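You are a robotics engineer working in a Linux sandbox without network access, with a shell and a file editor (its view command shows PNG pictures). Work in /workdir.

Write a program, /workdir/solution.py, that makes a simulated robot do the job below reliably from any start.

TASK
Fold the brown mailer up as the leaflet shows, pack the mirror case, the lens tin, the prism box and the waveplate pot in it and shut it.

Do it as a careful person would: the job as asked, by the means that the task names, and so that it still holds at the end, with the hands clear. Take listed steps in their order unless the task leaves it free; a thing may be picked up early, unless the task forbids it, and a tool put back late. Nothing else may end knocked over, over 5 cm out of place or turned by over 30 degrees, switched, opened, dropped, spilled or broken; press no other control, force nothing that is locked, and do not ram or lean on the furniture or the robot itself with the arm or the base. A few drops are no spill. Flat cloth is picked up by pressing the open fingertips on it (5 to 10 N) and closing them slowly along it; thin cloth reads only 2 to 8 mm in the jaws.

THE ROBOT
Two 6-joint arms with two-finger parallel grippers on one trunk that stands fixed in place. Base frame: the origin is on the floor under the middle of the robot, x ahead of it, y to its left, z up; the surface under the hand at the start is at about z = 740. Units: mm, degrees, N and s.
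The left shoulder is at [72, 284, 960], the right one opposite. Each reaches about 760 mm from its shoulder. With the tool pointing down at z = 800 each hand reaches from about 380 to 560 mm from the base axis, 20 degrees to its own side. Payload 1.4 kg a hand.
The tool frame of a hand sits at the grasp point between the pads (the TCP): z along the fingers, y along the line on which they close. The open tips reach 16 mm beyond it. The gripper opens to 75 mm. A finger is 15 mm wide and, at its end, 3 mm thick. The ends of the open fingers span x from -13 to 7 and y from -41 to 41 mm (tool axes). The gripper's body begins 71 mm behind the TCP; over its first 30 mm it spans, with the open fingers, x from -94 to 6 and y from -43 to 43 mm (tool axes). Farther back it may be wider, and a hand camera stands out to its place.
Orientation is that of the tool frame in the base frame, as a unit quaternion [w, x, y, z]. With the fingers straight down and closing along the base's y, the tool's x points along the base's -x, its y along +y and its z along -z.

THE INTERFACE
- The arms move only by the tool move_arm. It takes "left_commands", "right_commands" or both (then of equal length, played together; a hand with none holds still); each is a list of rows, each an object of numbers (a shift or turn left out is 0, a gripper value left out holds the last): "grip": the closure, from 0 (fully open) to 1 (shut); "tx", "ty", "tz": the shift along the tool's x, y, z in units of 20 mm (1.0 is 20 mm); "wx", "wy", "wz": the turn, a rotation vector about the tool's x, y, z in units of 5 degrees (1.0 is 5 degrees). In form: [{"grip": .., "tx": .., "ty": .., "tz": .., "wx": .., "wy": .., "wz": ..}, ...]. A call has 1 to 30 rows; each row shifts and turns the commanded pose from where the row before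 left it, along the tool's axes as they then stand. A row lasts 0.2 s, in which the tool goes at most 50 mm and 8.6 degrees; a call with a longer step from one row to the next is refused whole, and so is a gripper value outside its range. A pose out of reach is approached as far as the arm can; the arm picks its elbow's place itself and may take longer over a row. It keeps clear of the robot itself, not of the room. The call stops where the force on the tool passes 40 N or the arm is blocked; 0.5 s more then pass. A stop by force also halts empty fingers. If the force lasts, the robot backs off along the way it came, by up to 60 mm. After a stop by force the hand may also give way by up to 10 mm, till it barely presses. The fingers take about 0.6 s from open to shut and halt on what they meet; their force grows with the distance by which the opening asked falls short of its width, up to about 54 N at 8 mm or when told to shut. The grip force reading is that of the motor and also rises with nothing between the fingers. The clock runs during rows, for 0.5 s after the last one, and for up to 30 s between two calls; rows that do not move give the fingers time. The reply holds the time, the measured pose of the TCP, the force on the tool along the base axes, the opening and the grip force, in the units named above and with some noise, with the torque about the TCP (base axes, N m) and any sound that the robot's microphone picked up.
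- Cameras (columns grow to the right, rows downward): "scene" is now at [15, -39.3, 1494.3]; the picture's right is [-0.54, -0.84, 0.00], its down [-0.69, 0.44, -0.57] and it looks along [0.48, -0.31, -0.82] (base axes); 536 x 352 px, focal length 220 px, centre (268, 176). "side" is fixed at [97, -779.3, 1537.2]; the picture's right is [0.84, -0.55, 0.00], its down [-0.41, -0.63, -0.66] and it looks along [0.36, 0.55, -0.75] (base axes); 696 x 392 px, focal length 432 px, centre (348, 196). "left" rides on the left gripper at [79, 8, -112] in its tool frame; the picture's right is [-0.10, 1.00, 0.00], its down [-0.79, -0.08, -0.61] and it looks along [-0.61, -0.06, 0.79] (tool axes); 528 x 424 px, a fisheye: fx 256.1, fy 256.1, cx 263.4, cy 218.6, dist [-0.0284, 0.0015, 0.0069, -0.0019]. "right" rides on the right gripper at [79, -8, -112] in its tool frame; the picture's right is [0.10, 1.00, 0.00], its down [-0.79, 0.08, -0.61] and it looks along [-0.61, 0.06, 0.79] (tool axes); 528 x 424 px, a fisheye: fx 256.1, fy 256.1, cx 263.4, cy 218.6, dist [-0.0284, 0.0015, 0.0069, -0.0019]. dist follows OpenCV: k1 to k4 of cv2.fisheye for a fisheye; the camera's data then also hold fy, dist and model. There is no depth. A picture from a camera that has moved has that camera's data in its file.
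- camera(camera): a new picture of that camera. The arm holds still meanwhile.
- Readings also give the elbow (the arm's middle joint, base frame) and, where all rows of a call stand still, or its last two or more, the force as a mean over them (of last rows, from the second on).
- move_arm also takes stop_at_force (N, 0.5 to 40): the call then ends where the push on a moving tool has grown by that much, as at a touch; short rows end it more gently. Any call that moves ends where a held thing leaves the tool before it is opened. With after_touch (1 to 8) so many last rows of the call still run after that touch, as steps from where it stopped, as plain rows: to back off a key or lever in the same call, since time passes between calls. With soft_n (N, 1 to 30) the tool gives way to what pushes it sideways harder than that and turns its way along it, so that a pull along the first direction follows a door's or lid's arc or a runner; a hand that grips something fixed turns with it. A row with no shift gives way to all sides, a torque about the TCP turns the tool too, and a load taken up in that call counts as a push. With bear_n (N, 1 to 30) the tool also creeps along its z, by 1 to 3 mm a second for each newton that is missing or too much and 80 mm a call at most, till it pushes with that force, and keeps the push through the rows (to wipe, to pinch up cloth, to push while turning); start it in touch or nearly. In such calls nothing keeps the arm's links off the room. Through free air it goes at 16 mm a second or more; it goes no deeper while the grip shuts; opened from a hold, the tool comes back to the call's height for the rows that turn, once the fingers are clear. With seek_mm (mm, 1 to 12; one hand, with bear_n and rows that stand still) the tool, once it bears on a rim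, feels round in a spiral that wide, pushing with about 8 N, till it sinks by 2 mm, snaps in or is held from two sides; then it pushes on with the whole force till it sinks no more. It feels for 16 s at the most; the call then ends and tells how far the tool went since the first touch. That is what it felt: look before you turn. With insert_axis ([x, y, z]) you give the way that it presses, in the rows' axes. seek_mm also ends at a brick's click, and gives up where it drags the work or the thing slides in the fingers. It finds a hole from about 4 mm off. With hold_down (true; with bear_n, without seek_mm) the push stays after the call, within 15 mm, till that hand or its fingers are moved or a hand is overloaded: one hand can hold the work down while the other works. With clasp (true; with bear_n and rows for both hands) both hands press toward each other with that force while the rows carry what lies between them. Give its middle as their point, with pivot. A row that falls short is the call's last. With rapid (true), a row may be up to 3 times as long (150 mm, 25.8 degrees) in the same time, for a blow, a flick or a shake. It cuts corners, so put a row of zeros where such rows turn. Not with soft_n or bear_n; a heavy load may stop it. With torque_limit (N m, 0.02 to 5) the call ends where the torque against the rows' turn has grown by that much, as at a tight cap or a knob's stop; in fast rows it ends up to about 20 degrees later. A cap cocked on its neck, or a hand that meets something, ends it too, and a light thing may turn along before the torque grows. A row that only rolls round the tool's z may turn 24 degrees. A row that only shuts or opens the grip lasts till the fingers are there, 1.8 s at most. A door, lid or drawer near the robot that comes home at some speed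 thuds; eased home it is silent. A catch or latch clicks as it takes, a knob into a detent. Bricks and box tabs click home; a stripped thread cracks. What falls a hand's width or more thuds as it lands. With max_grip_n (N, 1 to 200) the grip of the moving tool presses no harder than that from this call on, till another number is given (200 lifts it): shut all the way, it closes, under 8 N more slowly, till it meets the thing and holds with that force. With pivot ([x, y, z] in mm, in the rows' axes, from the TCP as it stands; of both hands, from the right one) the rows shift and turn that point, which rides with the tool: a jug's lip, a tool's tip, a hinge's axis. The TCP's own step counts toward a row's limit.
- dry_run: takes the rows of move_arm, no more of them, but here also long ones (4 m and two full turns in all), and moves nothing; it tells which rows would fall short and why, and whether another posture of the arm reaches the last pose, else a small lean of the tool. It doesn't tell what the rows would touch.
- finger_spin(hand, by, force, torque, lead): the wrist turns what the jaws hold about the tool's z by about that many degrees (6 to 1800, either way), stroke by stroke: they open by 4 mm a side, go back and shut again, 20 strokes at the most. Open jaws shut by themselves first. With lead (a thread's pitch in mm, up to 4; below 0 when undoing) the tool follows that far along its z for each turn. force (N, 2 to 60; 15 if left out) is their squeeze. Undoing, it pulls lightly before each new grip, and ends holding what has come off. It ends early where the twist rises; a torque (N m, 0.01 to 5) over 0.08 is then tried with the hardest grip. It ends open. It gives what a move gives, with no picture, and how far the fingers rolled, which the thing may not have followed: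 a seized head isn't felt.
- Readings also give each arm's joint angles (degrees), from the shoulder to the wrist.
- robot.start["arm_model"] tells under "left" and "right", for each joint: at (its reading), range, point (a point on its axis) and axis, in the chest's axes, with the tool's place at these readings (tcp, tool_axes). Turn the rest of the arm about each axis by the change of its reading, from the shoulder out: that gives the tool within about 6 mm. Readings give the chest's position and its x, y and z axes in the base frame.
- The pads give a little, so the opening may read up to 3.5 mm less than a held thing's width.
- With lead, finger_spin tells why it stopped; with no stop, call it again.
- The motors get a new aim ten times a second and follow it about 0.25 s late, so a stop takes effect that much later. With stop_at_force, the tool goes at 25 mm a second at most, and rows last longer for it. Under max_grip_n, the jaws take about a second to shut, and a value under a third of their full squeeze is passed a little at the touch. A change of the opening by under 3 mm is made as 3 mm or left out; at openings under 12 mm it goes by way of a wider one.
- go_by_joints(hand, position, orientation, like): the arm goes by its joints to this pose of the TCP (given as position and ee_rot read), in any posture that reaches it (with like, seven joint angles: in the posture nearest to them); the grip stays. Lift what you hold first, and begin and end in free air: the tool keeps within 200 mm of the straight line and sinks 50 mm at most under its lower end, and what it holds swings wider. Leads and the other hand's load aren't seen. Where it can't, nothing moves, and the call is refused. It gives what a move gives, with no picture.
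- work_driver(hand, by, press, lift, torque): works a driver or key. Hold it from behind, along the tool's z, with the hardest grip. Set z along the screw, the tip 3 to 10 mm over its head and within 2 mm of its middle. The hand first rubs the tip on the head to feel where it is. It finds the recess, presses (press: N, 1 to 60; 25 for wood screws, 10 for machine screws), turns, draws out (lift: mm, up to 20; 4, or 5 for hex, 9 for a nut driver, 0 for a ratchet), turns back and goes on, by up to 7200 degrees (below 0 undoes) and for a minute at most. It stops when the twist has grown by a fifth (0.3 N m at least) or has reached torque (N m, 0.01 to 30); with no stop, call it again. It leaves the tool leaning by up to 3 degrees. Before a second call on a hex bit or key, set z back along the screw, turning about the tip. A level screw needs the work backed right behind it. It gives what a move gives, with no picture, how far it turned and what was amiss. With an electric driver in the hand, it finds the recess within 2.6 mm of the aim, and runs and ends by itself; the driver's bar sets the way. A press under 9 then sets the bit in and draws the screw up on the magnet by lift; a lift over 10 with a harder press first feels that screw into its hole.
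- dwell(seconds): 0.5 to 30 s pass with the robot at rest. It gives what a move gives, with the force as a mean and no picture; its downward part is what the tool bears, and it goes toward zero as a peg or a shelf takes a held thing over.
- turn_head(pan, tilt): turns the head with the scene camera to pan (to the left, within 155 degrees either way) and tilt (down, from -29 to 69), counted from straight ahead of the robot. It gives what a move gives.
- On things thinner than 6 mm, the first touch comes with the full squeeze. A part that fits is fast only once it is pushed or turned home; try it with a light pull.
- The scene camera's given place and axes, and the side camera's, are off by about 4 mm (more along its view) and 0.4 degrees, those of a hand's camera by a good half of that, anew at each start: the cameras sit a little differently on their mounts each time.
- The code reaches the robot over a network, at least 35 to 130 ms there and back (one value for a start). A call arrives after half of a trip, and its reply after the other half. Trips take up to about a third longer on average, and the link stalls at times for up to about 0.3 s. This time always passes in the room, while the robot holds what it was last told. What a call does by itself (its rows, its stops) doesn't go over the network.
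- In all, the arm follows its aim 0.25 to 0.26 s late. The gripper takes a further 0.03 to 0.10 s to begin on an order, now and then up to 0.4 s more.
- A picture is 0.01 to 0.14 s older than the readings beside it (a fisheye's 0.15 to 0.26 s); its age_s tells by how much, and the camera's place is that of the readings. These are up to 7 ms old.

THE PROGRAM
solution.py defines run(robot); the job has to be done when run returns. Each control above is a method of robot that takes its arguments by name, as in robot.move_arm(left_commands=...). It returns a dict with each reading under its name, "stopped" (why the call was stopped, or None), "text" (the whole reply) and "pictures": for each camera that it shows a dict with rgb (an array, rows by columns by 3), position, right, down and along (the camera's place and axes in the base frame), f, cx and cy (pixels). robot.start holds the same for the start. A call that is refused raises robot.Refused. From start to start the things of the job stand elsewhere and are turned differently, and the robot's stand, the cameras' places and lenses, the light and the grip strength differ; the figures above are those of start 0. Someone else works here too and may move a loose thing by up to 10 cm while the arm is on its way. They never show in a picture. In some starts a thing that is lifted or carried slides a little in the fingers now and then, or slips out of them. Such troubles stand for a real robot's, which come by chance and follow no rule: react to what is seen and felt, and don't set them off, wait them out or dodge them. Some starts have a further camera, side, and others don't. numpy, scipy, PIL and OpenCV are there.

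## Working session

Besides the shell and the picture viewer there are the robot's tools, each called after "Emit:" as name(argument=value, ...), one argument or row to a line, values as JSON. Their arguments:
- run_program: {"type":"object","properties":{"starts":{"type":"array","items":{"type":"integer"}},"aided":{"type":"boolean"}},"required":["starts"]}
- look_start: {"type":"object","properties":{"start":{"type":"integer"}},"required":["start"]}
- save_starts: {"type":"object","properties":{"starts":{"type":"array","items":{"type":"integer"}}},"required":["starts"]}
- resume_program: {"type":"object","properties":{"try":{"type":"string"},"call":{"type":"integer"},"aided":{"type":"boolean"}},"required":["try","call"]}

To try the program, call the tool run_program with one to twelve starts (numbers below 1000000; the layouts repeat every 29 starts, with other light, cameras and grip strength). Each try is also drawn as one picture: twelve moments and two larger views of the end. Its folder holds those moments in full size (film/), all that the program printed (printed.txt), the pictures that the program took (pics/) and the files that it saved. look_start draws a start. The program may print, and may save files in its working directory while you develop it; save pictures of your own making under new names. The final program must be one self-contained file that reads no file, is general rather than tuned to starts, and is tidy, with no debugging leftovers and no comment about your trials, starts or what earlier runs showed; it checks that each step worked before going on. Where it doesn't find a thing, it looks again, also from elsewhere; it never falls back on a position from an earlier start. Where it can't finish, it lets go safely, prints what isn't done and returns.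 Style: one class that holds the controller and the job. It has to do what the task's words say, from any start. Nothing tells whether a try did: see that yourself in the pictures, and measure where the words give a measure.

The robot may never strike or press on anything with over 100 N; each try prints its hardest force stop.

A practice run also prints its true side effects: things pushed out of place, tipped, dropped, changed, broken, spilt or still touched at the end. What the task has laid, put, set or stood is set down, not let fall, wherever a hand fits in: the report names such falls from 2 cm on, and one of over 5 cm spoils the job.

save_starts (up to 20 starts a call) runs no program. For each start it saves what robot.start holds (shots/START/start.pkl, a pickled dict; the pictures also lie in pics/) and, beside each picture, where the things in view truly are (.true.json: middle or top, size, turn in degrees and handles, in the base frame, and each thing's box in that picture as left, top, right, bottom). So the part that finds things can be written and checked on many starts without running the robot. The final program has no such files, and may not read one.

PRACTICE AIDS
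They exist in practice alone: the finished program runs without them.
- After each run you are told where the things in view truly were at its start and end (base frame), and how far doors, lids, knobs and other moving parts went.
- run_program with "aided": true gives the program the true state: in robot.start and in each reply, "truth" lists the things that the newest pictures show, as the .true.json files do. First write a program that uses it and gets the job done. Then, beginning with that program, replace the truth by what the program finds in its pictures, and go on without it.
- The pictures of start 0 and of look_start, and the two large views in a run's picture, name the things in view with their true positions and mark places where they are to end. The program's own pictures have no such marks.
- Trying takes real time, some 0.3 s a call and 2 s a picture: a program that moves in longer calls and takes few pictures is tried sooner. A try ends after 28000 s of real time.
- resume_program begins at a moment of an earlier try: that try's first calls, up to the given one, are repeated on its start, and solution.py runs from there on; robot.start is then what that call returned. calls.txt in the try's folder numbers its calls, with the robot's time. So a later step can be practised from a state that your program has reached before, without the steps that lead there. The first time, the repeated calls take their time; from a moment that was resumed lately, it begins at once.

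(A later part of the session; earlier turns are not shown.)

```bash
cd /workdir && ls && cat mk.sh
```

```text
__pycache__
dev
mk.sh
old
pics
runs
shots
solution.py
src
start0
state
tmp
#!/bin/bash
cd /workdir; cat src/[a-y]_*.py dev/devx.py "$@" > solution.py; python3 -m py_compile solution.py; date
```

```bash
cd /workdir && cat src/a_head.py src/b_arm.py
```

```text
"""Folds a roll-end mailer from its flat blank, packs four things in it and shuts it.

Units are mm, degrees and N. The mailer frame has its origin on the table under the middle
of the mailer's floor, +Y toward the lid, +X to the right of that and +Z up.
"""
from types import SimpleNamespace

import cv2
import numpy as np
from scipy.ndimage import gaussian_filter1d
from scipy.optimize import least_squares
from scipy.spatial.transform import Rotation

HANDS = ('left', 'right')
SIDE = {'left': -1, 'right': 1}
OTHER = {'left': 'right', 'right': 'left'}
TABLE = 740.0
CARD = 3.0
TIP = 16.0
WORLD = np.eye(4)

JOINTS = [0, 1, 3, 4, 5, 6]                                  # the readings that are real joints
PLAY = np.array([.18, .6, .35, .38, .3, .33])                # how far friction leaves each joint behind
STIFFNESS = np.array([72., 72., 72., 9., 9., 9.]) * 1000     # N mm per radian
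FLEX = .11                                                   # what the links add to the motors' give
# Errors of an arm's readings: joint zeros, tilt of its foot, sag of two joints, seat of its camera.
ERROR_MEAN = np.r_[np.zeros(8), .15, .6, np.zeros(6)]
ERROR_SPREAD = np.r_[[4.] * 6, .7, .7, .15, .2, 2.5, 2.5, 3., .3, .3, .3]

# Cut edges of the right half of the flat blank, anticlockwise.
OUTLINE = [
    [(11, -129), (104, -129)],
    [(106, -127.2), (142, -124.8), (167, -111.3), (167, -73)],
    [(180, -63.4), (238.8, -60.7), (238.8, -48)],
    [(238.8, -22), (238.8, 22)],
    [(238.8, 48), (238.8, 60.7), (180, 63.4)],
    [(167, 73), (167, 111.3), (142, 124.8), (115, 126.7)],
    [(117, 139.3), (134.8, 158.5), (150.7, 186.7), (150.7, 233.5), (98, 252)],
    [(92.3, 262), (91.8, 300)],
    [(77, 315.6), (0, 315.6)],
]


def pose(place=(0, 0, 0), axes=np.eye(3)):
    matrix = np.eye(4)
    matrix[:3, :3], matrix[:3, 3] = axes, place
    return matrix


def turn(x=0., y=0., z=0.):
    """The rotation matrix of a rotation vector in degrees."""
    return cv2.Rodrigues(np.radians(np.array([x, y, z], float)))[0]


def turn_of(axes):
    """The rotation vector, in degrees, of a rotation matrix."""
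    return np.degrees(Rotation.from_matrix(axes[:3, :3]).as_rotvec())


def shift(values):
    """The pose of three shifts and a rotation vector."""
    return pose(values[:3], turn(*values[3:]))


def flat(x, y, yaw):
    """The frame of something that lies on the table."""
    return pose((x, y, TABLE), turn(z=yaw))


def yaw_of(frame):
    return np.degrees(np.arctan2(frame[1, 0], frame[0, 0]))


def wrap(angle, period=360):
    return (angle + period / 2) % period - period / 2


def inverse(frame):
    return pose(-frame[:3, :3].T @ frame[:3, 3], frame[:3, :3].T)


def apply(frame, points):
    return np.asarray(points, float) @ frame[:3, :3].T + frame[:3, 3]


def unit(vector):
    vector = np.asarray(vector, float)
    return vector / (np.linalg.norm(vector, axis=-1, keepdims=True) + 1e-12)


def polar(angle):
    return np.array([np.cos(np.radians(angle)), np.sin(np.radians(angle))])


def lean(heading, x=0., y=0.):
    """Tool axes: fingers down, the gripper's body toward the heading, then leant toward x and y."""
    return turn(-y, x) @ turn(z=heading) @ np.diag([-1., 1., -1.])


def aim(point, axes, force=(0, 0, 0), width=None, finger=0.):
    """A waypoint: a fingertip at a point, pushing with a force. finger is the tip's y on the tool."""
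    place = np.asarray(point, float) - axes @ (0, finger, TIP)
    return SimpleNamespace(pose=pose(place, axes), force=np.asarray(force, float), width=width)


def blend(first, second, share):
    """The waypoint part of the way from one waypoint to another."""
    a, b = first.pose, second.pose
    axes = a[:3, :3] @ turn(*share * turn_of(inverse(a) @ b))
    tips = apply(a, (0, 0, TIP)) * (1 - share) + apply(b, (0, 0, TIP)) * share
    return aim(tips, axes, first.force * (1 - share) + second.force * share,
               first.width * (1 - share) + second.width * share)


def camera_pose(picture):
    axes = np.array([picture['right'], picture['down'], picture['along']]).T
    return pose(picture['position'], Rotation.from_matrix(axes).as_matrix())


def project(picture, camera, points):
    """The pixels of points, which are given in the same frame as the camera's pose."""
    seen = (points - camera[:3, 3]) @ camera[:3, :3]
    if picture.get('model') == 'fisheye':
        radius = np.hypot(seen[..., 0], seen[..., 1]) + 1e-9
        angle = np.arctan2(radius, seen[..., 2])
        bent = angle * np.polyval([*picture['dist'][::-1], 1], angle ** 2)
        scale = np.where(angle < 1.4, bent / radius, 1e3)
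    else:
        scale = 1 / np.maximum(seen[..., 2], 1e-3)
    focal = (picture['f'], picture.get('fy', picture['f']))
    return seen[..., :2] * scale[..., None] * focal + (picture['cx'], picture['cy'])


def rays(picture, camera, pixels):
    """The directions in which a camera sees these pixels."""
    focal = (picture['f'], picture.get('fy', picture['f']))
    plane = (np.asarray(pixels, float) - (picture['cx'], picture['cy'])) / focal
    depth = np.ones(plane.shape[:-1])
    if picture.get('model') == 'fisheye':
        angle = bent = np.linalg.norm(plane, axis=-1) + 1e-9
        for _ in range(5):
            angle = bent / np.polyval([*picture['dist'][::-1], 1], angle ** 2)
        depth = bent / np.tan(angle)
    return unit(np.concatenate([plane, depth[..., None]], -1)) @ camera[:3, :3].T


def on_level(picture, camera, pixels, height):
    """Where the rays of these pixels meet a level plane."""
    directions = rays(picture, camera, pixels)
    return camera[:3, 3] + directions * (height - camera[2, 3]) / np.minimum(directions[..., 2:], -1e-3)


def outline_points(step=4):
    """Points on the top of the flat blank's cut edges, and the edges' outward normals."""
    points, normals = [], []
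    for line in OUTLINE:
        for a, b in zip(np.array(line[:-1], float), np.array(line[1:], float)):
            length, along = np.linalg.norm(b - a), unit(b - a)
            for distance in np.linspace(3, length - 3, int((length - 6) / step) + 1):
                points.append([*(a + distance * along), CARD])
                normals.append([along[1], -along[0], 0])
    return [np.r_[half, np.multiply(half, (-1, 1, 1))] for half in (points, normals)]


class MailerPacker:
    """Drives the two arms and does the job."""

    def __init__(self, robot):
        self.robot = robot
        self.now = robot.start
        self.arms = {hand: self.new_arm(hand) for hand in HANDS}
        self.mailer = WORLD       # the mailer frame in the base frame
        self.views = []           # where the hand cameras stood over the flat blank
        self.lies = []            # the places [x, y, yaw] at which the flat blank has lain
        for hand in HANDS:
            self.resync(hand)

    # ------------------------------------------------------------------ arms

    def new_arm(self, hand):
        model = self.now['arm_model'][hand]
        chest = pose(self.now['chest position'], np.array(self.now['chest axes']).T)
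        axes = unit(np.array(model['axis'])[JOINTS] @ chest[:3, :3].T)
        cross = np.cross(np.eye(3), axes[:, None])
        tool = pose(model['tcp'], Rotation.from_matrix(np.array(model['tool_axes']).T).as_matrix())
        return SimpleNamespace(zero=np.array(model['at'])[JOINTS], limits=np.array(model['range'])[JOINTS],
                               points=apply(chest, np.array(model['point'])[JOINTS]), axes=axes,
                               cross=cross, tool=chest @ tool, errors=ERROR_MEAN.copy())

    def chain(self, hand, joints):
        """The tool's pose as the robot reads it at these joints, and the joints' points and axes."""
        arm = self.arms[hand]
        angles = np.radians(joints - arm.zero)[:, None, None]
        turns = np.eye(3) + np.sin(angles) * arm.cross + (1 - np.cos(angles)) * (arm.cross @ arm.cross)
        axes, place, points, directions = np.eye(3), np.zeros(3), np.zeros((6, 3)), np.zeros((6, 3))
        for i in range(6):
            points[i], directions[i] = axes @ arm.points[i] + place, axes @ arm.axes[i]
            axes = axes @ turns[i]
            place = points[i] - axes @ arm.points[i]
        return pose(place, axes) @ arm.tool, points, directions

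    def true_chain(self, hand, joints, errors=None):
        """The same for the true tool, which the errors of the readings put elsewhere."""
        arm = self.arms[hand]
        errors = arm.errors if errors is None else errors
        tool, points, directions = self.chain(hand, joints + errors[:6])
        lever = apply(tool, (-30, 0, -150)) - points[2:4]
        weight = .015 * (lever[:, 1] * directions[2:4, 0] - lever[:, 0] * directions[2:4, 1])
        sag = np.r_[0, 0, -errors[8:10] * weight, 0, 0]
        tool, points, directions = self.chain(hand, joints + errors[:6] + sag)
        tilt = turn(*errors[6:8])
        foot = pose(arm.points[0] - tilt @ arm.points[0], tilt)
        return foot @ tool, apply(foot, points), directions @ tilt.T

    def solve(self, hand, target, joints, chain=None):
        """The joints nearest to a pose of the tool, and by how much the fingertips miss it."""
        low, high = (self.arms[hand].limits + (1.5, -1.5)).T
        low[2] = 22
        chain = chain or self.true_chain
        for _ in range(30):
            tool, points, directions = chain(hand, joints)
            tip = apply(tool, (0, 0, TIP))
            miss = np.r_[apply(target, (0, 0, TIP)) - tip, turn_of(target[:3, :3] @ tool[:3, :3].T)]
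            slopes = np.r_[np.radians(np.cross(directions, tip - points).T), directions.T]
            free = np.ones(6)
            for _ in range(2):
                usable = slopes * free
                step = np.linalg.solve(usable.T @ usable + .005 * np.eye(6), usable.T @ miss)
                free *= ~((joints <= low) & (step < 0) | (joints >= high) & (step > 0))
            if np.abs(step).max() < .01:
                break
            joints = np.clip(joints + step * min(1, 15 / np.abs(step).max()), low, high)
        return joints, np.linalg.norm(miss)

    def read_tool(self, hand):
        w, x, y, z = self.now[hand + '_ee_rot']
        return pose(self.now[hand + '_position'], Rotation.from_quat([x, y, z, w]).as_matrix())

    def read_joints(self, hand):
        joints = np.array(self.now[hand + '_joint angles'])[JOINTS]
        return self.solve(hand, self.read_tool(hand), joints, self.chain)[0]

    def tool(self, hand):
        """The true pose of the tool in the base frame."""
        joints = self.read_joints(hand)
        strain = self.solve(hand, self.arms[hand].command, joints, self.chain)[0] - joints
        return self.true_chain(hand, joints - FLEX * strain)[0]

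    def tip(self, hand):
        """The point between the fingertips in the mailer frame."""
        return apply(inverse(self.mailer) @ self.tool(hand), (0, 0, TIP))

    def resync(self, hand):
        """Takes where the arm has got to as its command, as the robot does after a stop."""
        arm = self.arms[hand]
        arm.command, arm.joints = self.read_tool(hand), self.read_joints(hand)
        arm.force, arm.slack, arm.width = np.zeros(3), np.zeros(6), self.now[hand + '_width']

    def call(self, name, **arguments):
        reply = getattr(self.robot, name)(**arguments)
        if 'left_position' in reply:
            self.now = reply
        return reply

    def move(self, paths, frame=None, mm=35., degrees=6., still=0, **options):
        """Takes hands through their waypoints together, by so many mm and degrees a row at most.

        Waypoints are in the mailer frame unless another is given. Tells whether nothing stopped the move.
        """
        frame = self.mailer if frame is None else frame
        count = max(map(len, paths.values()))
        routes = {}
        for hand, path in paths.items():
            arm = self.arms[hand]
            route = [SimpleNamespace(pose=self.true_chain(hand, arm.joints)[0], force=arm.force, width=arm.width)]
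            for point in path + path[-1:] * (count - len(path)):
                route.append(SimpleNamespace(pose=frame @ point.pose, force=frame[:3, :3] @ point.force,
                                             width=route[-1].width if point.width is None else point.width))
            routes[hand] = route
        steps = {hand: [] for hand in paths}
        for leg in range(count):
            legs = {hand: route[leg:leg + 2] for hand, route in routes.items()}
            sizes = [max(np.linalg.norm(b.pose[:3, 3] - a.pose[:3, 3]) / mm, np.linalg.norm(b.force - a.force) / 3,
                         np.linalg.norm(turn_of(inverse(a.pose) @ b.pose)) / degrees) for a, b in legs.values()]
            rows = max(1, int(np.ceil(max(sizes) - 1e-3)))
            for hand, (a, b) in legs.items():
                steps[hand] += [blend(a, b, (i + 1) / rows) for i in range(rows)]
        commands = {hand: [self.command(hand, step) for step in route + route[-1:] * still]
                    for hand, route in steps.items()}
        return self.send(commands, **options)

    def command(self, hand, step):
        """The pose and width to ask for, so that the soft arm reaches a waypoint and pushes as it says."""
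        arm = self.arms[hand]
        before = arm.command
        joints, arm.miss = self.solve(hand, step.pose, arm.joints)
        tool, points, directions = self.chain(hand, joints)
        torques = (np.cross(apply(tool, (0, 0, TIP)) - points, step.force) * directions).sum(1)
        arm.slack = np.clip(arm.slack + (joints - arm.joints) / .05, -1, 1)
        asked = joints + arm.slack * PLAY + np.degrees(torques / STIFFNESS)
        arm.command = self.chain(hand, np.clip(asked, *(arm.limits + (.3, -.3)).T))[0]
        arm.joints, arm.force, arm.width = joints, step.force, step.width
        return before, arm.command, step.width

    def send(self, commands, **options):
        rows = {hand: [] for hand in commands}
        for together in zip(*commands.values()):
            changes = [inverse(before) @ after for before, after, _ in together]
            parts = int(max(max(np.linalg.norm(change[:3, 3]) / 48, np.linalg.norm(turn_of(change)) / 8.3)
                            for change in changes)) + 1
            for hand, change, (_, _, width) in zip(commands, changes, together):
                spin = turn_of(change) / parts
                for part in range(parts):
                    values = np.r_[turn(*-part * spin) @ change[:3, 3] / parts / 20, spin / 5,
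                                   np.clip(1 - width / 75, 0, 1)]
                    rows[hand].append(dict(zip(('tx', 'ty', 'tz', 'wx', 'wy', 'wz', 'grip'), values.tolist())))
        for first in range(0, len(rows[hand]), 30):
            reply = self.call('move_arm', **options,
                              **{name + '_commands': part[first:first + 30] for name, part in rows.items()})
            if reply['stopped'] or any('out of reach' in key for key in reply):
                for hand in commands:
                    self.resync(hand)
                return False
        return True

    # ------------------------------------------------------------------ the flat blank

    def look(self, hand):
        """A picture from a hand's camera, with the camera's true pose in the base frame."""
        picture = self.call('camera', camera=hand)['pictures'][hand]
        picture['mount'] = inverse(self.read_tool(hand)) @ camera_pose(picture)
        picture['joints'] = self.read_joints(hand)
        return picture, self.tool(hand) @ picture['mount'] @ shift(self.arms[hand].errors[10:])

    @staticmethod
    def card_edges(picture, camera, points, normals, reach):
        """Searches across the expected cut edges for the step from brown card to the table."""
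        image = cv2.GaussianBlur(picture['rgb'].astype(np.float32), (0, 0), .6)
        pixels = project(picture, camera, points)
        along = unit(project(picture, camera, points + np.cross((0, 0, .5), normals)) - pixels)
        across = along[:, ::-1] * (1, -1)
        across *= np.sign((across * (project(picture, camera, points + normals / 2) - pixels)).sum(1))[:, None]
        offsets = np.arange(-reach - 6, reach + 6.1, .5)
        line = pixels[:, None] + across[:, None] * offsets[:, None]
        profile = np.mean([cv2.remap(image, (line + side * along[:, None]).astype(np.float32), None,
                                     cv2.INTER_LINEAR) for side in (-1, 0, 1)], 0)
        smooth = gaussian_filter1d(profile, 1.5, axis=1) + 5
        inside, outside = smooth[:, 4:-20], smooth[:, 20:-4]
        warmth = outside[..., 0] / outside[..., 2]
        likely = ((inside[..., 0] / inside[..., 2] > 1.22 * warmth) & (inside[..., 0] > 45)
                  & (outside.mean(-1) > .55 * inside.mean(-1)))
        fall = -gaussian_filter1d(profile, 1.5, axis=1, order=1)[:, 12:-12]
        fall = (fall[..., 0] - .7 * np.median(warmth[likely] if likely.any() else 1) * fall[..., 2]) / inside[..., 0]
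        each = np.arange(len(points))
        best = np.clip(np.where(likely, fall, 0).argmax(1), 1, fall.shape[1] - 2)
        before, peak, after = (fall[each, best + i] for i in (-1, 0, 1))
        found = likely[each, best] & (peak > .02) & (peak > before) & (peak > after)
        distance = offsets[12:-12][best] + .25 * (before - after) / np.minimum(before - 2 * peak + after, -1e-9)
        return found, (pixels + across * distance[:, None])[found], across[found]

    def fit_blank(self, picture, camera, reaches=(25, 18, 10, 6, 4, 3, 3)):
        """Refines a camera's pose in the mailer frame on the flat blank's outline; counts the points that fit."""
        points, normals = outline_points()
        for reach in reaches:
            found, edges, across = self.card_edges(picture, camera, points, normals, reach)
            for _ in range(5):
                misses = [((project(picture, camera @ shift(change), points[found]) - edges) * across).sum(1)
                          for change in np.r_[np.zeros((1, 6)), .01 * np.eye(6)]]
                slopes = (np.array(misses[1:]) - misses[0]) / .01
                weighted = slopes / (1 + (misses[0] / max(.5, reach / 6)) ** 2)
                damping = np.diag([.01] * 3 + [.1] * 3)
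                camera = camera @ shift(-np.linalg.solve(weighted @ slopes.T + damping, weighted @ misses[0]))
        return camera, int((np.abs(misses[0]) < .5).sum())

    def fit_arms(self):
        """Finds the arms' errors and the blank's places that explain all views of the blank."""
        guesses = np.ravel(self.lies)

        def misses(values):
            errors, lies = dict(zip(HANDS, values[:32].reshape(2, 16))), values[32:].reshape(-1, 3)
            result = [(errors[hand] - ERROR_MEAN) / ERROR_SPREAD for hand in HANDS]
            result.append(((lies - guesses.reshape(-1, 3)) / self.lie_spread).ravel())
            for hand, lie, picture, camera in self.views:
                seen = flat(*lies[lie]) @ camera @ inverse(picture['mount'] @ shift(errors[hand][10:]))
                change = inverse(seen) @ self.true_chain(hand, picture['joints'], errors[hand])[0]
                result.append(np.r_[change[:3, 3] / .6, turn_of(change) / .12])
            return np.concatenate(result)

        start = np.r_[self.arms['left'].errors, self.arms['right'].errors, guesses]
        fit = least_squares(misses, start, loss='soft_l1', f_scale=2.5, max_nfev=25, ftol=1e-4)
        for hand, errors in zip(HANDS, fit.x[:32].reshape(2, 16)):
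            self.arms[hand].errors = errors
        self.mailer = flat(*fit.x[-3:])
        return fit

    def view_blank(self, hand):
        """Takes a view of the flat blank with a hand's camera and learns from it."""
        picture, camera = self.look(hand)
        camera, count = self.fit_blank(picture, inverse(self.mailer) @ camera)
        if count < 90:
            return False
        self.views.append((hand, len(self.lies) - 1, picture, camera))
        self.fit_arms()
        return True
```

```bash
cd /workdir && cat src/c_fold.py dev/devx.py dev/e11.py dev/e12.py tmp/lib.py tmp/col.py
```

```text
    # ------------------------------------------------------------------ folding

    def hold(self, hand, point, axes, force=15.):
        """Pins the mailer to the table with shut fingertips."""
        self.move({hand: [aim((*point, 110), axes, width=0), aim((*point, 15), axes)]})
        self.move({hand: [aim((*point, 5), axes), aim((*point, 5), axes, (0, 0, -force))]}, mm=5)

    def rise(self, *hands, height=110.):
        """Takes the load off the fingertips and lifts them straight up."""
        tools = {hand: inverse(self.mailer) @ self.true_chain(hand, self.arms[hand].joints)[0] for hand in hands}
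        tips = {hand: apply(tool, (0, 0, TIP)) for hand, tool in tools.items()}
        self.move({hand: [aim(tips[hand] + (0, 0, 3), tools[hand][:3, :3]),
                          aim((*tips[hand][:2], max(height, tips[hand][2] + 3)), tools[hand][:3, :3])]
                   for hand in hands})

    def reaching(self, hand, point):
        """Tool axes, in the base frame, with which a hand reaches a point on the table at ease."""
        away = point[:2] - self.arms[hand].points[0][:2]
        slant = np.clip((np.linalg.norm(away) - 420) / 4.4, 0, 48)
        return lean(np.degrees(np.arctan2(away[1], away[0])), *-slant * unit(away))

    def slide(self, spots, frames, press=5.):
        """Presses fingertips on spots of the mailer and takes it through these frames."""
        paths = {}
        for hand, spot in spots.items():
            track = np.array([apply(frame, (*spot, 4)) for frame in frames])
            pulls = (.5 * press + .6) * unit(np.gradient(track, axis=0))
            paths[hand] = [aim(point, self.reaching(hand, point), pull - (0, 0, press), 0)
                           for point, pull in zip(track, pulls)]

        def above(point, height, force=0.):
            return aim(apply(point.pose, (0, 0, TIP)) + (0, 0, height), point.pose[:3, :3], (0, 0, -force), 0)

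        self.move({hand: [above(path[0], 100), above(path[0], 12)] for hand, path in paths.items()}, WORLD)
        self.move({hand: [above(path[0], 0), above(path[0], 0, press), path[0]] for hand, path in paths.items()},
                  WORLD, mm=5)
        self.move({hand: path[1:] + [above(path[-1], 0, press), above(path[-1], 5)] for hand, path in paths.items()},
                  WORLD, mm=10)
        self.move({hand: [above(path[-1], 100)] for hand, path in paths.items()}, WORLD)
        self.mailer = frames[-1]

import pickle, os
np.set_printoptions(precision=1, suppress=True, linewidth=200)
SHORT={'front wall':'FW','back wall':'BW','lid':'LID','tuck flap':'TK','left front ear':'LFE','right front ear':'RFE','left back ear':'LBE','right back ear':'RBE','left outer wall':'LO','left wall top':'LT','left inner wall':'LI','right outer wall':'RO','right wall top':'RT','right inner wall':'RI','left lid wing':'LW','right lid wing':'RW'}
class Dev(MailerPacker):
    lie_spread=np.array([.4,.4,.3])
    def __init__(s, robot, state=None):
        s.log=[]; s.calls=0; s.T={}; s.verbose=False
        if state:
            s.__dict__.update(pickle.load(open(f'/workdir/state/{state}.pkl','rb'))); s.robot=robot; s.now=robot.start if 'left_position' in robot.start else s.now
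        else: super().__init__(robot)
        s.take(robot.start)
    def take(s,r):
        s.T.update({t['name']:t for t in r.get('truth',[])})
    def call(s,name,**kw):
        r=super().call(name,**kw); s.calls+=1; s.take(r)
        for l in r['text'].split('\n'):
            if not l.startswith(('left_','right_','chest','head','clock','taken')) and 'allow a turn' not in l and 'stops so far' not in l and l.strip(): print('   >>',s.calls,l[:230])
        s.log.append(dict(name=name,call=s.calls,reply=r,now={k:v for k,v in s.now.items() if k not in('pictures','truth')},cmd={h:a.command.copy() for h,a in s.arms.items()},errors={h:a.errors.copy() for h,a in s.arms.items()},mailer=s.mailer.copy(),T=dict(s.T),tag=getattr(s,'tag','')))
        return r
    def keep(s,name):
        print('== state',name,'call',s.calls)
        pickle.dump({k:v for k,v in s.__dict__.items() if k not in ('robot','log')},open(f'/workdir/state/{name}.pkl','wb'))
    def save(s): pickle.dump(s.log,open('log.pkl','wb'))
    def pic(s,c='scene',tag=''):
        s.tag=tag
        try: r=s.look(c) if c in HANDS else s.call('camera',camera=c)
        except s.robot.Refused: r=None
        s.tag=''; return r
    def true_lie(s):
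        m=s.T['brown mailer']; return [m['centre'][0],m['centre'][1],m['yaw']]
    def sync(s): s.mailer=flat(*s.true_lie())
    def ang(s): return {v:s.T['brown mailer '+k]['now'] for k,v in SHORT.items() if 'brown mailer '+k in s.T}
    def rep(s,tag='',*hands):
        m=s.T['brown mailer']; D=inverse(s.mailer)@flat(*s.true_lie()); o=f'{tag} #{s.calls} d={D[0,3]:.0f},{D[1,3]:.0f},{yaw_of(D):.0f}'+(f' tilt {m["tilt"]}' if m.get('tilt') else '')
        o+=' '+' '.join('%s=%.0f'%kv for kv in s.ang().items() if abs(kv[1])>1.5)
        for h in hands:
            want=apply(inverse(s.mailer)@s.true_chain(h,s.arms[h].joints)[0],(0,0,TIP))
            o+=f' | {h[0]} {s.tip(h).round(0)} e{(s.tip(h)-want).round(0)} F{(np.array(s.now[h+"_contact_force"])@s.mailer[:3,:3]).round(0)} w{s.now[h+"_width"]:.0f}'+(' MISS %.0f'%s.arms[h].miss if getattr(s.arms[h],'miss',0)>1 else '')
        print(o.replace('. ',' ').replace('.]',']').replace('  ',' ').replace('  ',' '))
    def home(s,*hands):
        s.move({h:[aim((280,-SIDE[h]*450,960),lean(-SIDE[h]*20),width=75)] for h in hands or HANDS},WORLD)
    def prepare(s):
        s.home(); s.pic(); s.lies=[s.true_lie()]; s.sync(); y0=s.mailer[1,3]*.7
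        for h in ('right','left'):
            g=-SIDE[h]
            for x,y,z,yaw,pit,ro in [(310,150,884,0,10,0),(330,80,834,-75,0,0),(310,120,810,-20,-15,0),(400,100,840,-30,0,25)]:
                s.move({h:[aim((x,g*y+y0,z),lean(g*yaw,pit,g*ro))]},WORLD,still=3); ok=s.view_blank(h)
                if not ok: print('no view',h)
            s.home(h)
        f=s.fit_arms(); print('cal',[a.errors.round(1) for a in s.arms.values()],'res',np.abs(f.fun[35:]).mean().round(2),f.x[32:])
def run(robot):
    global D
    D=None
    try: job(robot)
    finally:
        if D is not None: D.save()
def dev(robot,state=None):
    global D
    D=Dev(robot,state); return D
def lid(a,r,x,off=0): return np.r_[x,(66.4,1.5)+r*polar(a)+off*polar(a-90)]
def job(robot):
    s=dev(robot,'w24'); s.pic(); h='right'
    s.move({'right':[aim((230,0,130),lean(90))]})
    s.hold('left',(-45,-25),lean(0,-22,-32),20); s.rep('hold','left')
    R=lean(90,20,-28); w=40; A=lambda p,f=(0,0,0):aim(p,R,f,w,-w/2)
    s.move({h:[A((170,215,90)),A((160,215,20))]},still=2); print(s.view_blank(h)); s.rep('hover',h)
    s.move({h:[A((156,215,4)),A((156,215,4),(0,0,-2.5)),A((151,215,4),(-4.5,0,-2.5)),A((151,215,4),(-3,0,0))]},mm=4,still=1); s.rep('edge',h)
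    for a in (4,8,15,25,35,45,55):
        f=min(2,.5+a*.14)
        s.move({h:[A(lid(a,149,150)+(0,0,1),np.r_[-max(2,3-a/10),f*polar(a+90)])]},mm=5); s.rep('lift %d'%a,h)
    s.pic('side')
    s.move({h:[A(lid(a,149,150),np.r_[-1.5,f*polar(a+90)]) for a,f in ((45,1.3),(35,.7),(25,.2))]+[A(lid(25,149,170))]},mm=10); s.rep('down',h); s.keep('b24')
    s.pic('side')
    def P(a,lx,ly,off,f): return aim(lid(a,140,132,off),lean(90,lx,ly),np.r_[0,f*polar(a+90)],0)
    s.move({h:[aim(lid(6,140,175),lean(90,45,-20),width=0),P(6,45,-20,0,0)]},mm=20); s.rep('under',h)
    for a,lx,ly,off,f in ((30,45,-15,12,.7),(45,45,-15,12,1.3),(60,45,-10,10,2),(75,45,-5,8,2),(90,45,0,6,1.9),(110,40,0,6,1.8),(125,35,0,5,1.7)):
        s.move({h:[P(a,lx,ly,off,f)]},mm=12); s.rep('push %d'%a,h)
    s.pic('side'); s.keep('b24b')
    s.move({'left':[aim((-45,-25,12),lean(0,-22,-32)),aim((-60,-75,30),lean(0,-35,-25)),aim((-240,-60,60),lean(0,-35,-10))]},mm=25); s.rep('away','left',h)
    for a,lx,ly,off,f in ((140,30,0,4,1.7),(155,25,0,4,1.6),(167,25,0,4,1.6),(150,25,0,4,1.2),(130,35,0,4,.8),(110,40,0,6,.4),(90,45,0,6,0),(75,45,0,6,0)):
        s.move({h:[P(a,lx,ly,off,f)]},mm=12); s.rep('push %d'%a,h)
    s.pic('side')
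def lid(a,r,x,off=0): return np.r_[x,(66.4,1.5)+r*polar(a)+off*polar(a-90)]
def job(robot):
    s=dev(robot,'w24'); s.pic(); h='right'
    a=np.array(s.true_lie()); b=np.array([340,15,-100])
    s.slide({'left':(-200,0),'right':(200,0)},[flat(*(a+(b-a)*t)) for t in np.linspace(0,1,4)]); s.rep('slid')
    s.lies.append(s.true_lie()); s.sync()
    for k in HANDS:
        s.move({k:[aim((SIDE[k]*90,-10,80),lean(90,0,-5))]},still=3); print(s.view_blank(k)); s.move({k:[aim((SIDE[k]*230,0,130),lean(90))]})
    s.hold('left',(-45,-25),lean(0,-22,-32),20); s.rep('hold','left'); s.keep('n24')
    w=40
    for lx,ly,F,mm in ((12,0,3,4),(20,0,3,4),(12,-15,4,3)):
        R=lean(90,lx,ly); A=lambda p,f=(0,0,0):aim(p,R,f,w,-w/2); z=2+7*np.sin(np.radians(-ly))
        s.move({h:[A((170,205,60)),A((160,205,20))]},still=2)
        if lx==12 and ly==0: print(s.view_blank(h))
        s.move({h:[A((156,205,z)),A((156,205,z),(0,0,-3)),A((151,205,z),(-F-1.5,0,-3)),A((151,205,z),(-F,0,-1))]},mm=4,still=1); s.rep(f'edge {lx} {ly} {F}',h)
        for a in (3,6,10):
            f=min(2,.3+a*.09)
            s.move({h:[A(lid(a,139,151)+(0,0,z-1.5),np.r_[-F,f*polar(a+90)])]},mm=mm); s.rep('  lift %d'%a,h)
        if ly==0: s.move({h:[A((165,203,25))]})
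    for a in (15,25,35,45,55):
        f=min(2,.3+a*.11)
        s.move({h:[A(lid(a,139,150)+(0,0,1),np.r_[-3,f*polar(a+90)])]},mm=5); s.rep('lift %d'%a,h)
    s.pic('side')
import glob,pickle,sys,os
exec(''.join(open(f).read() for f in sorted(glob.glob('/workdir/src/[a-y]_*.py')))+open('/workdir/dev/devx.py').read())
def blank(st=24):
    class R: start=pickle.load(open(f'/workdir/shots/{st}/start.pkl','rb'))
    return Dev(R)
def last(k=-1): return sorted(glob.glob('/workdir/runs/*'))[k]
def load(run=None): return pickle.load(open((run or last())+'/log.pkl','rb'))
def bright(im,g=.7): return (255*(im/255.)**g).astype(np.uint8)
def sheet(ims,cols,w=None,name='a'):
    w=w or ims[0].shape[1]; ims=[cv2.resize(i,(w,int(i.shape[0]*w/i.shape[1])),interpolation=cv2.INTER_CUBIC if w>i.shape[1] else cv2.INTER_AREA) for i in ims]
    h=max(i.shape[0] for i in ims); ims=[np.pad(i,((0,h-i.shape[0]),(0,0),(0,0))) for i in ims]
    ims+=[ims[0]*0]*(-len(ims)%cols)
    cv2.imwrite(f'/workdir/tmp/{name}.png',np.vstack([np.hstack(ims[i:i+cols]) for i in range(0,len(ims),cols)])[...,::-1])
exec(open('/workdir/tmp/lib.py').read())
from scipy.spatial import cKDTree
def _mirror(poly): return [(-x,y) for x,y in poly][::-1]
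PAN={'B':(None,None,None,[(-108.2,-66.4),(108.2,-66.4),(108.2,66.4),(-108.2,66.4)]),
 'FW':('B',(0,-66.4),(-1,0),[(-104.8,-129),(104.8,-129),(104.8,-66.4),(-104.8,-66.4)]),
 'BW':('B',(0,66.4),(1,0),[(-104.8,66.4),(104.8,66.4),(104.8,129),(-104.8,129)]),
 'LID':('BW',(0,129),(1,0),[(-96.6,129),(96.6,129),(96.6,258.6),(-96.6,258.6)]),
 'TK':('LID',(0,258.6),(1,0),[(-92.3,258.6),(92.3,258.6),(91.8,302),(87,311),(77,315.6),(-77,315.6),(-87,311),(-91.8,302)])}
for n,par,x,poly in (('FE','FW',104.8,[(104.8,-127.2),(142,-124.8),(167,-111.3),(167,-73),(163,-69.5),(104.8,-69.5)]),
   ('BE','BW',104.8,[(104.8,69.5),(163,69.5),(167,73),(167,111.3),(142,124.8),(104.8,127.2)]),
   ('O','B',108.2,[(108.2,-68),(171.2,-68),(171.2,68),(108.2,68)]),('T','O',171.2,[(171.2,-63.6),(178,-63.6),(178,63.6),(171.2,63.6)]),
   ('I','T',178,[(178,-63.4),(238.8,-60.7),(238.8,60.7),(178,63.4)]),
   ('W','LID',96.6,[(96.6,131),(117,139.3),(134.8,158.5),(150.7,186.7),(150.7,233.5),(96.6,252.5)])):
    for sd,sg in (('R',1),('L',-1)):
        PAN[sd+n]=(par if par in ('B','FW','BW','LID') else sd+par,(sg*x,0),(0,-sg),poly if sg>0 else _mirror(poly))
def pposes(ang):
    T={'B':np.eye(4)}
    for n,(par,p,a,poly) in PAN.items():
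        if par:
            g=ang.get(n,0); R=turn(a[0]*g,a[1]*g); p=np.array([p[0],p[1],1.5]); T[n]=T[par]@pose(p-R@p,R)
    return T
def on(ang,n,x,y,z=1.5): return apply(pposes(ang)[n],(x,y,z))
def boxpts(x,y,z,st=5):
    g=np.stack(np.meshgrid(*[np.linspace(a,b,max(2,int((b-a)/st)+1)) for a,b in (x,y,z)],indexing='ij'),-1)
    m=np.ones(g.shape[:3],bool); m[1:-1,1:-1,1:-1]=False; return g[m]
def cyl(a,b,r,st=7):
    a,b=np.array(a,float),np.array(b,float); u=unit(b-a); v=unit(np.cross(u,(.3,.5,.8))); w=np.cross(u,v)
    t=np.linspace(0,1,int(np.linalg.norm(b-a)/st)+2); f=np.linspace(0,6.28,int(6.28*r/st)+3)
    return (a+t[:,None,None]*(b-a)+r*(np.cos(f)[:,None]*v+np.sin(f)[:,None]*w)).reshape(-1,3)
FS=np.array([(16,-5,7,2.5),(0,-18,7,6),(-20,-36,7,13),(-40,-55,7,22),(-58,-70,7,30),(-75,-70,7,30)])[::-1]
def parts(h,w):
    F=[]
    for z in np.arange(16,-76,-2.):
        x0,x1,t=[np.interp(z,FS[:,0],FS[:,k]) for k in (1,2,3)]
        F.append(boxpts((x0,x1),(w/2,w/2+t),(z,z),4))
    F=np.vstack(F); F=np.r_[F,F*(1,-1,1)]; cy=-8*SIDE[h]
    return dict(tip=F[F[:,2]>6],fing=F[F[:,2]<=6],body=boxpts((-94,6),(-45,45),(-101,-71)),cyl=np.r_[cyl((-44,0,-101),(-44,0,-200),30),cyl((-44,0,-200),(-44,0,-255),38)],
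                cam=np.r_[boxpts((66,98),(cy-20,cy+20),(-136,-102)),cyl((-14,cy,-120),(70,cy,-120),7)])
def pdist(P,poly):
    poly=np.array(poly,float); a=poly; b=np.roll(poly,-1,0); d=b-a; Q=P[:,None,:2]-a
    t=np.clip((Q*d).sum(-1)/(d*d).sum(-1),0,1); e=np.linalg.norm(Q-t[...,None]*d,axis=-1).min(1)
    cr=d[:,0]*Q[...,1]-d[:,1]*Q[...,0]; ins=(cr>=0).all(1)|(cr<=0).all(1)
    return np.hypot(np.where(ins,0,e),P[:,2]-1.5)-1.5
class Chk:
    def __init__(c,x=350,y=0,yaw=-90):
        c.s=blank(24); c.M=flat(x,y,yaw); c.q={h:c.s.solve(h,aim((330,-SIDE[h]*200,850),lean(-SIDE[h]*-20)).pose,c.s.read_joints(h))[0] for h in HANDS}; c.P={}
    def put(c,h,wp):
        T=c.M@wp.pose; q,miss=c.s.solve(h,T,c.q[h]); c.q[h]=q; _,J,A=c.s.true_chain(h,q)
        P={k:apply(wp.pose,v) for k,v in parts(h,wp.width or 0).items()}; J=apply(inverse(c.M),J)
        P['arm']=np.r_[cyl(J[2],J[3],38,12),cyl(J[1],J[2],38,12)]; c.P[h]=P; return q,miss
    def __call__(c,tag,ang,lim=12,**wps):
        o=tag; T=pposes(ang)
        for h,wp in wps.items():
            q,miss=c.put(h,wp); o+=f' | {h[0]} q{q.round(0).astype(int)}'+(f' MISS {miss:.0f}' if miss>.5 else '')
            for k,P in c.P[h].items():
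                for n in PAN:
                    d=pdist(apply(inverse(T[n]),P),PAN[n][3]).min()
                    if d<(lim if k not in('tip','fing') else 2 if k=='tip' else 3): o+=f' {k}-{n}:{d:.0f}'
                if k not in('tip',) and P[:,2].min()<(2 if k=='fing' else 8): o+=f' {k}-table:{P[:,2].min():.0f}'
                W=apply(c.M,P); m=(W[:,0]<150)&(W[:,2]<920)&(W[:,2]>840)
                if k!='arm' and m.any(): o+=f' {k}-PLATE'
        if len(c.P)==2:
            a,b=[np.vstack(list(c.P[h].values())) for h in HANDS]; d=cKDTree(a[::3]).query(b[::3])[0].min()
            if d<80: o+=f' | hands {d:.0f}'
        print(o.replace('  ',' ').replace('  ',' '))
```

View /workdir/start0/pics/000_side.png

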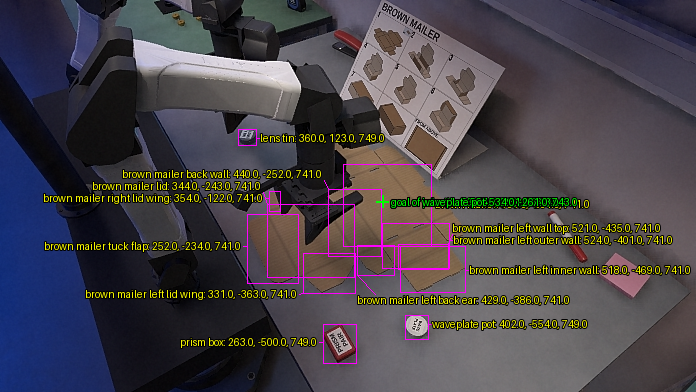

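```bash
cd /workdir && ls runs | tail -12; ls runs/022_start24 runs/022_start24/pics | head -40; tail -40 runs/022_start24/printed.txt; ls tmp | head -80
```

```text
012_start24
012_start7
013_start24
014_start24
015_start24
016_start24
017_start24
018_start24
019_start24
020_start24
021_start24
022_start24
runs/022_start24:
calls.txt
film
film.png
log.pkl
pics
printed.txt
solution.py

runs/022_start24/pics:
042_right.json
042_right.png
043_scene.json
043_scene.png
050_left.json
050_left.png
054_right.json
054_right.png
061_right.json
061_right.png
088_side.json
088_side.png
slid #35 d=3,2,-0 
True
True
hold #43 d=1,1,0 | l [-43 -26 6] e[ 2 -1 1] F[ 1 -1 21] w0
== state n24 call 43
True
edge 12 0 3 #46 d=1,1,1 | r [136 206 9] e[5 1 3] F[ 5 -1 4] w41
 lift 3 #47 d=1,1,1 | r [115 206 16] e[-17 1 2] F[-1 4 0] w40
 lift 6 #48 d=1,1,1 | r [112 207 24] e[-19 3 3] F[-1 2 -1] w40
 lift 10 #49 d=1,1,1 | r [112 206 35] e[-20 3 4] F[-1 2 -0] w40
edge 20 0 3 #52 d=1,1,1 | r [137 207 10] e[5 2 1] F[3 3 2] w41
 lift 3 #53 d=0,2,1 RW=2 | r [136 208 12] e[ 3 2 -4] F[ 2 3 -1] w41
 lift 6 #54 d=-1,2,2 | r [115 203 27] e[-17 -1 4] F[ 1 1 -0] w40
 lift 10 #55 d=-1,2,2 | r [114 201 38] e[-19 -3 5] F[ 1 0 -0] w40
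edge 12 -15 4 #58 d=-1,3,2 | r [131 204 9] e[-1 -0 1] F[ 5 -1 0] w41
 lift 3 #59 d=-2,4,3 RW=3 | r [128 206 11] e[-3 1 -4] F[ 3 -0 -1] w41
 lift 6 #60 d=-2,4,3 BW=2 RW=6 | r [126 207 21] e[-5 3 -2] F[ 3 0 -1] w41
 lift 10 #61 d=-2,5,3 | r [106 204 40] e[-25 1 8] F[-0 1 -1] w40
lift 15 #62 d=-2,5,3 | r [106 203 52] e[-24 3 9] F[-2 3 -0] w40
lift 25 #63 d=-2,5,3 | r [108 193 74] e[-23 1 9] F[-0 2 -0] w40
lift 35 #64 d=-2,5,3 | r [108 177 93] e[-22 -3 6] F[-0 1 1] w40
lift 45 #65 d=-2,5,3 | r [108 158 111] e[-23 -6 6] F[-1 2 0] w40
lift 55 #66 d=-2,5,3 | r [109 138 125] e[-22 -7 4] F[-1 2 -0] w40
a.png
an1.py
an2.py
an3.py
an4.py
b.png
cal.pkl
col.py
lib.py
t.py
```

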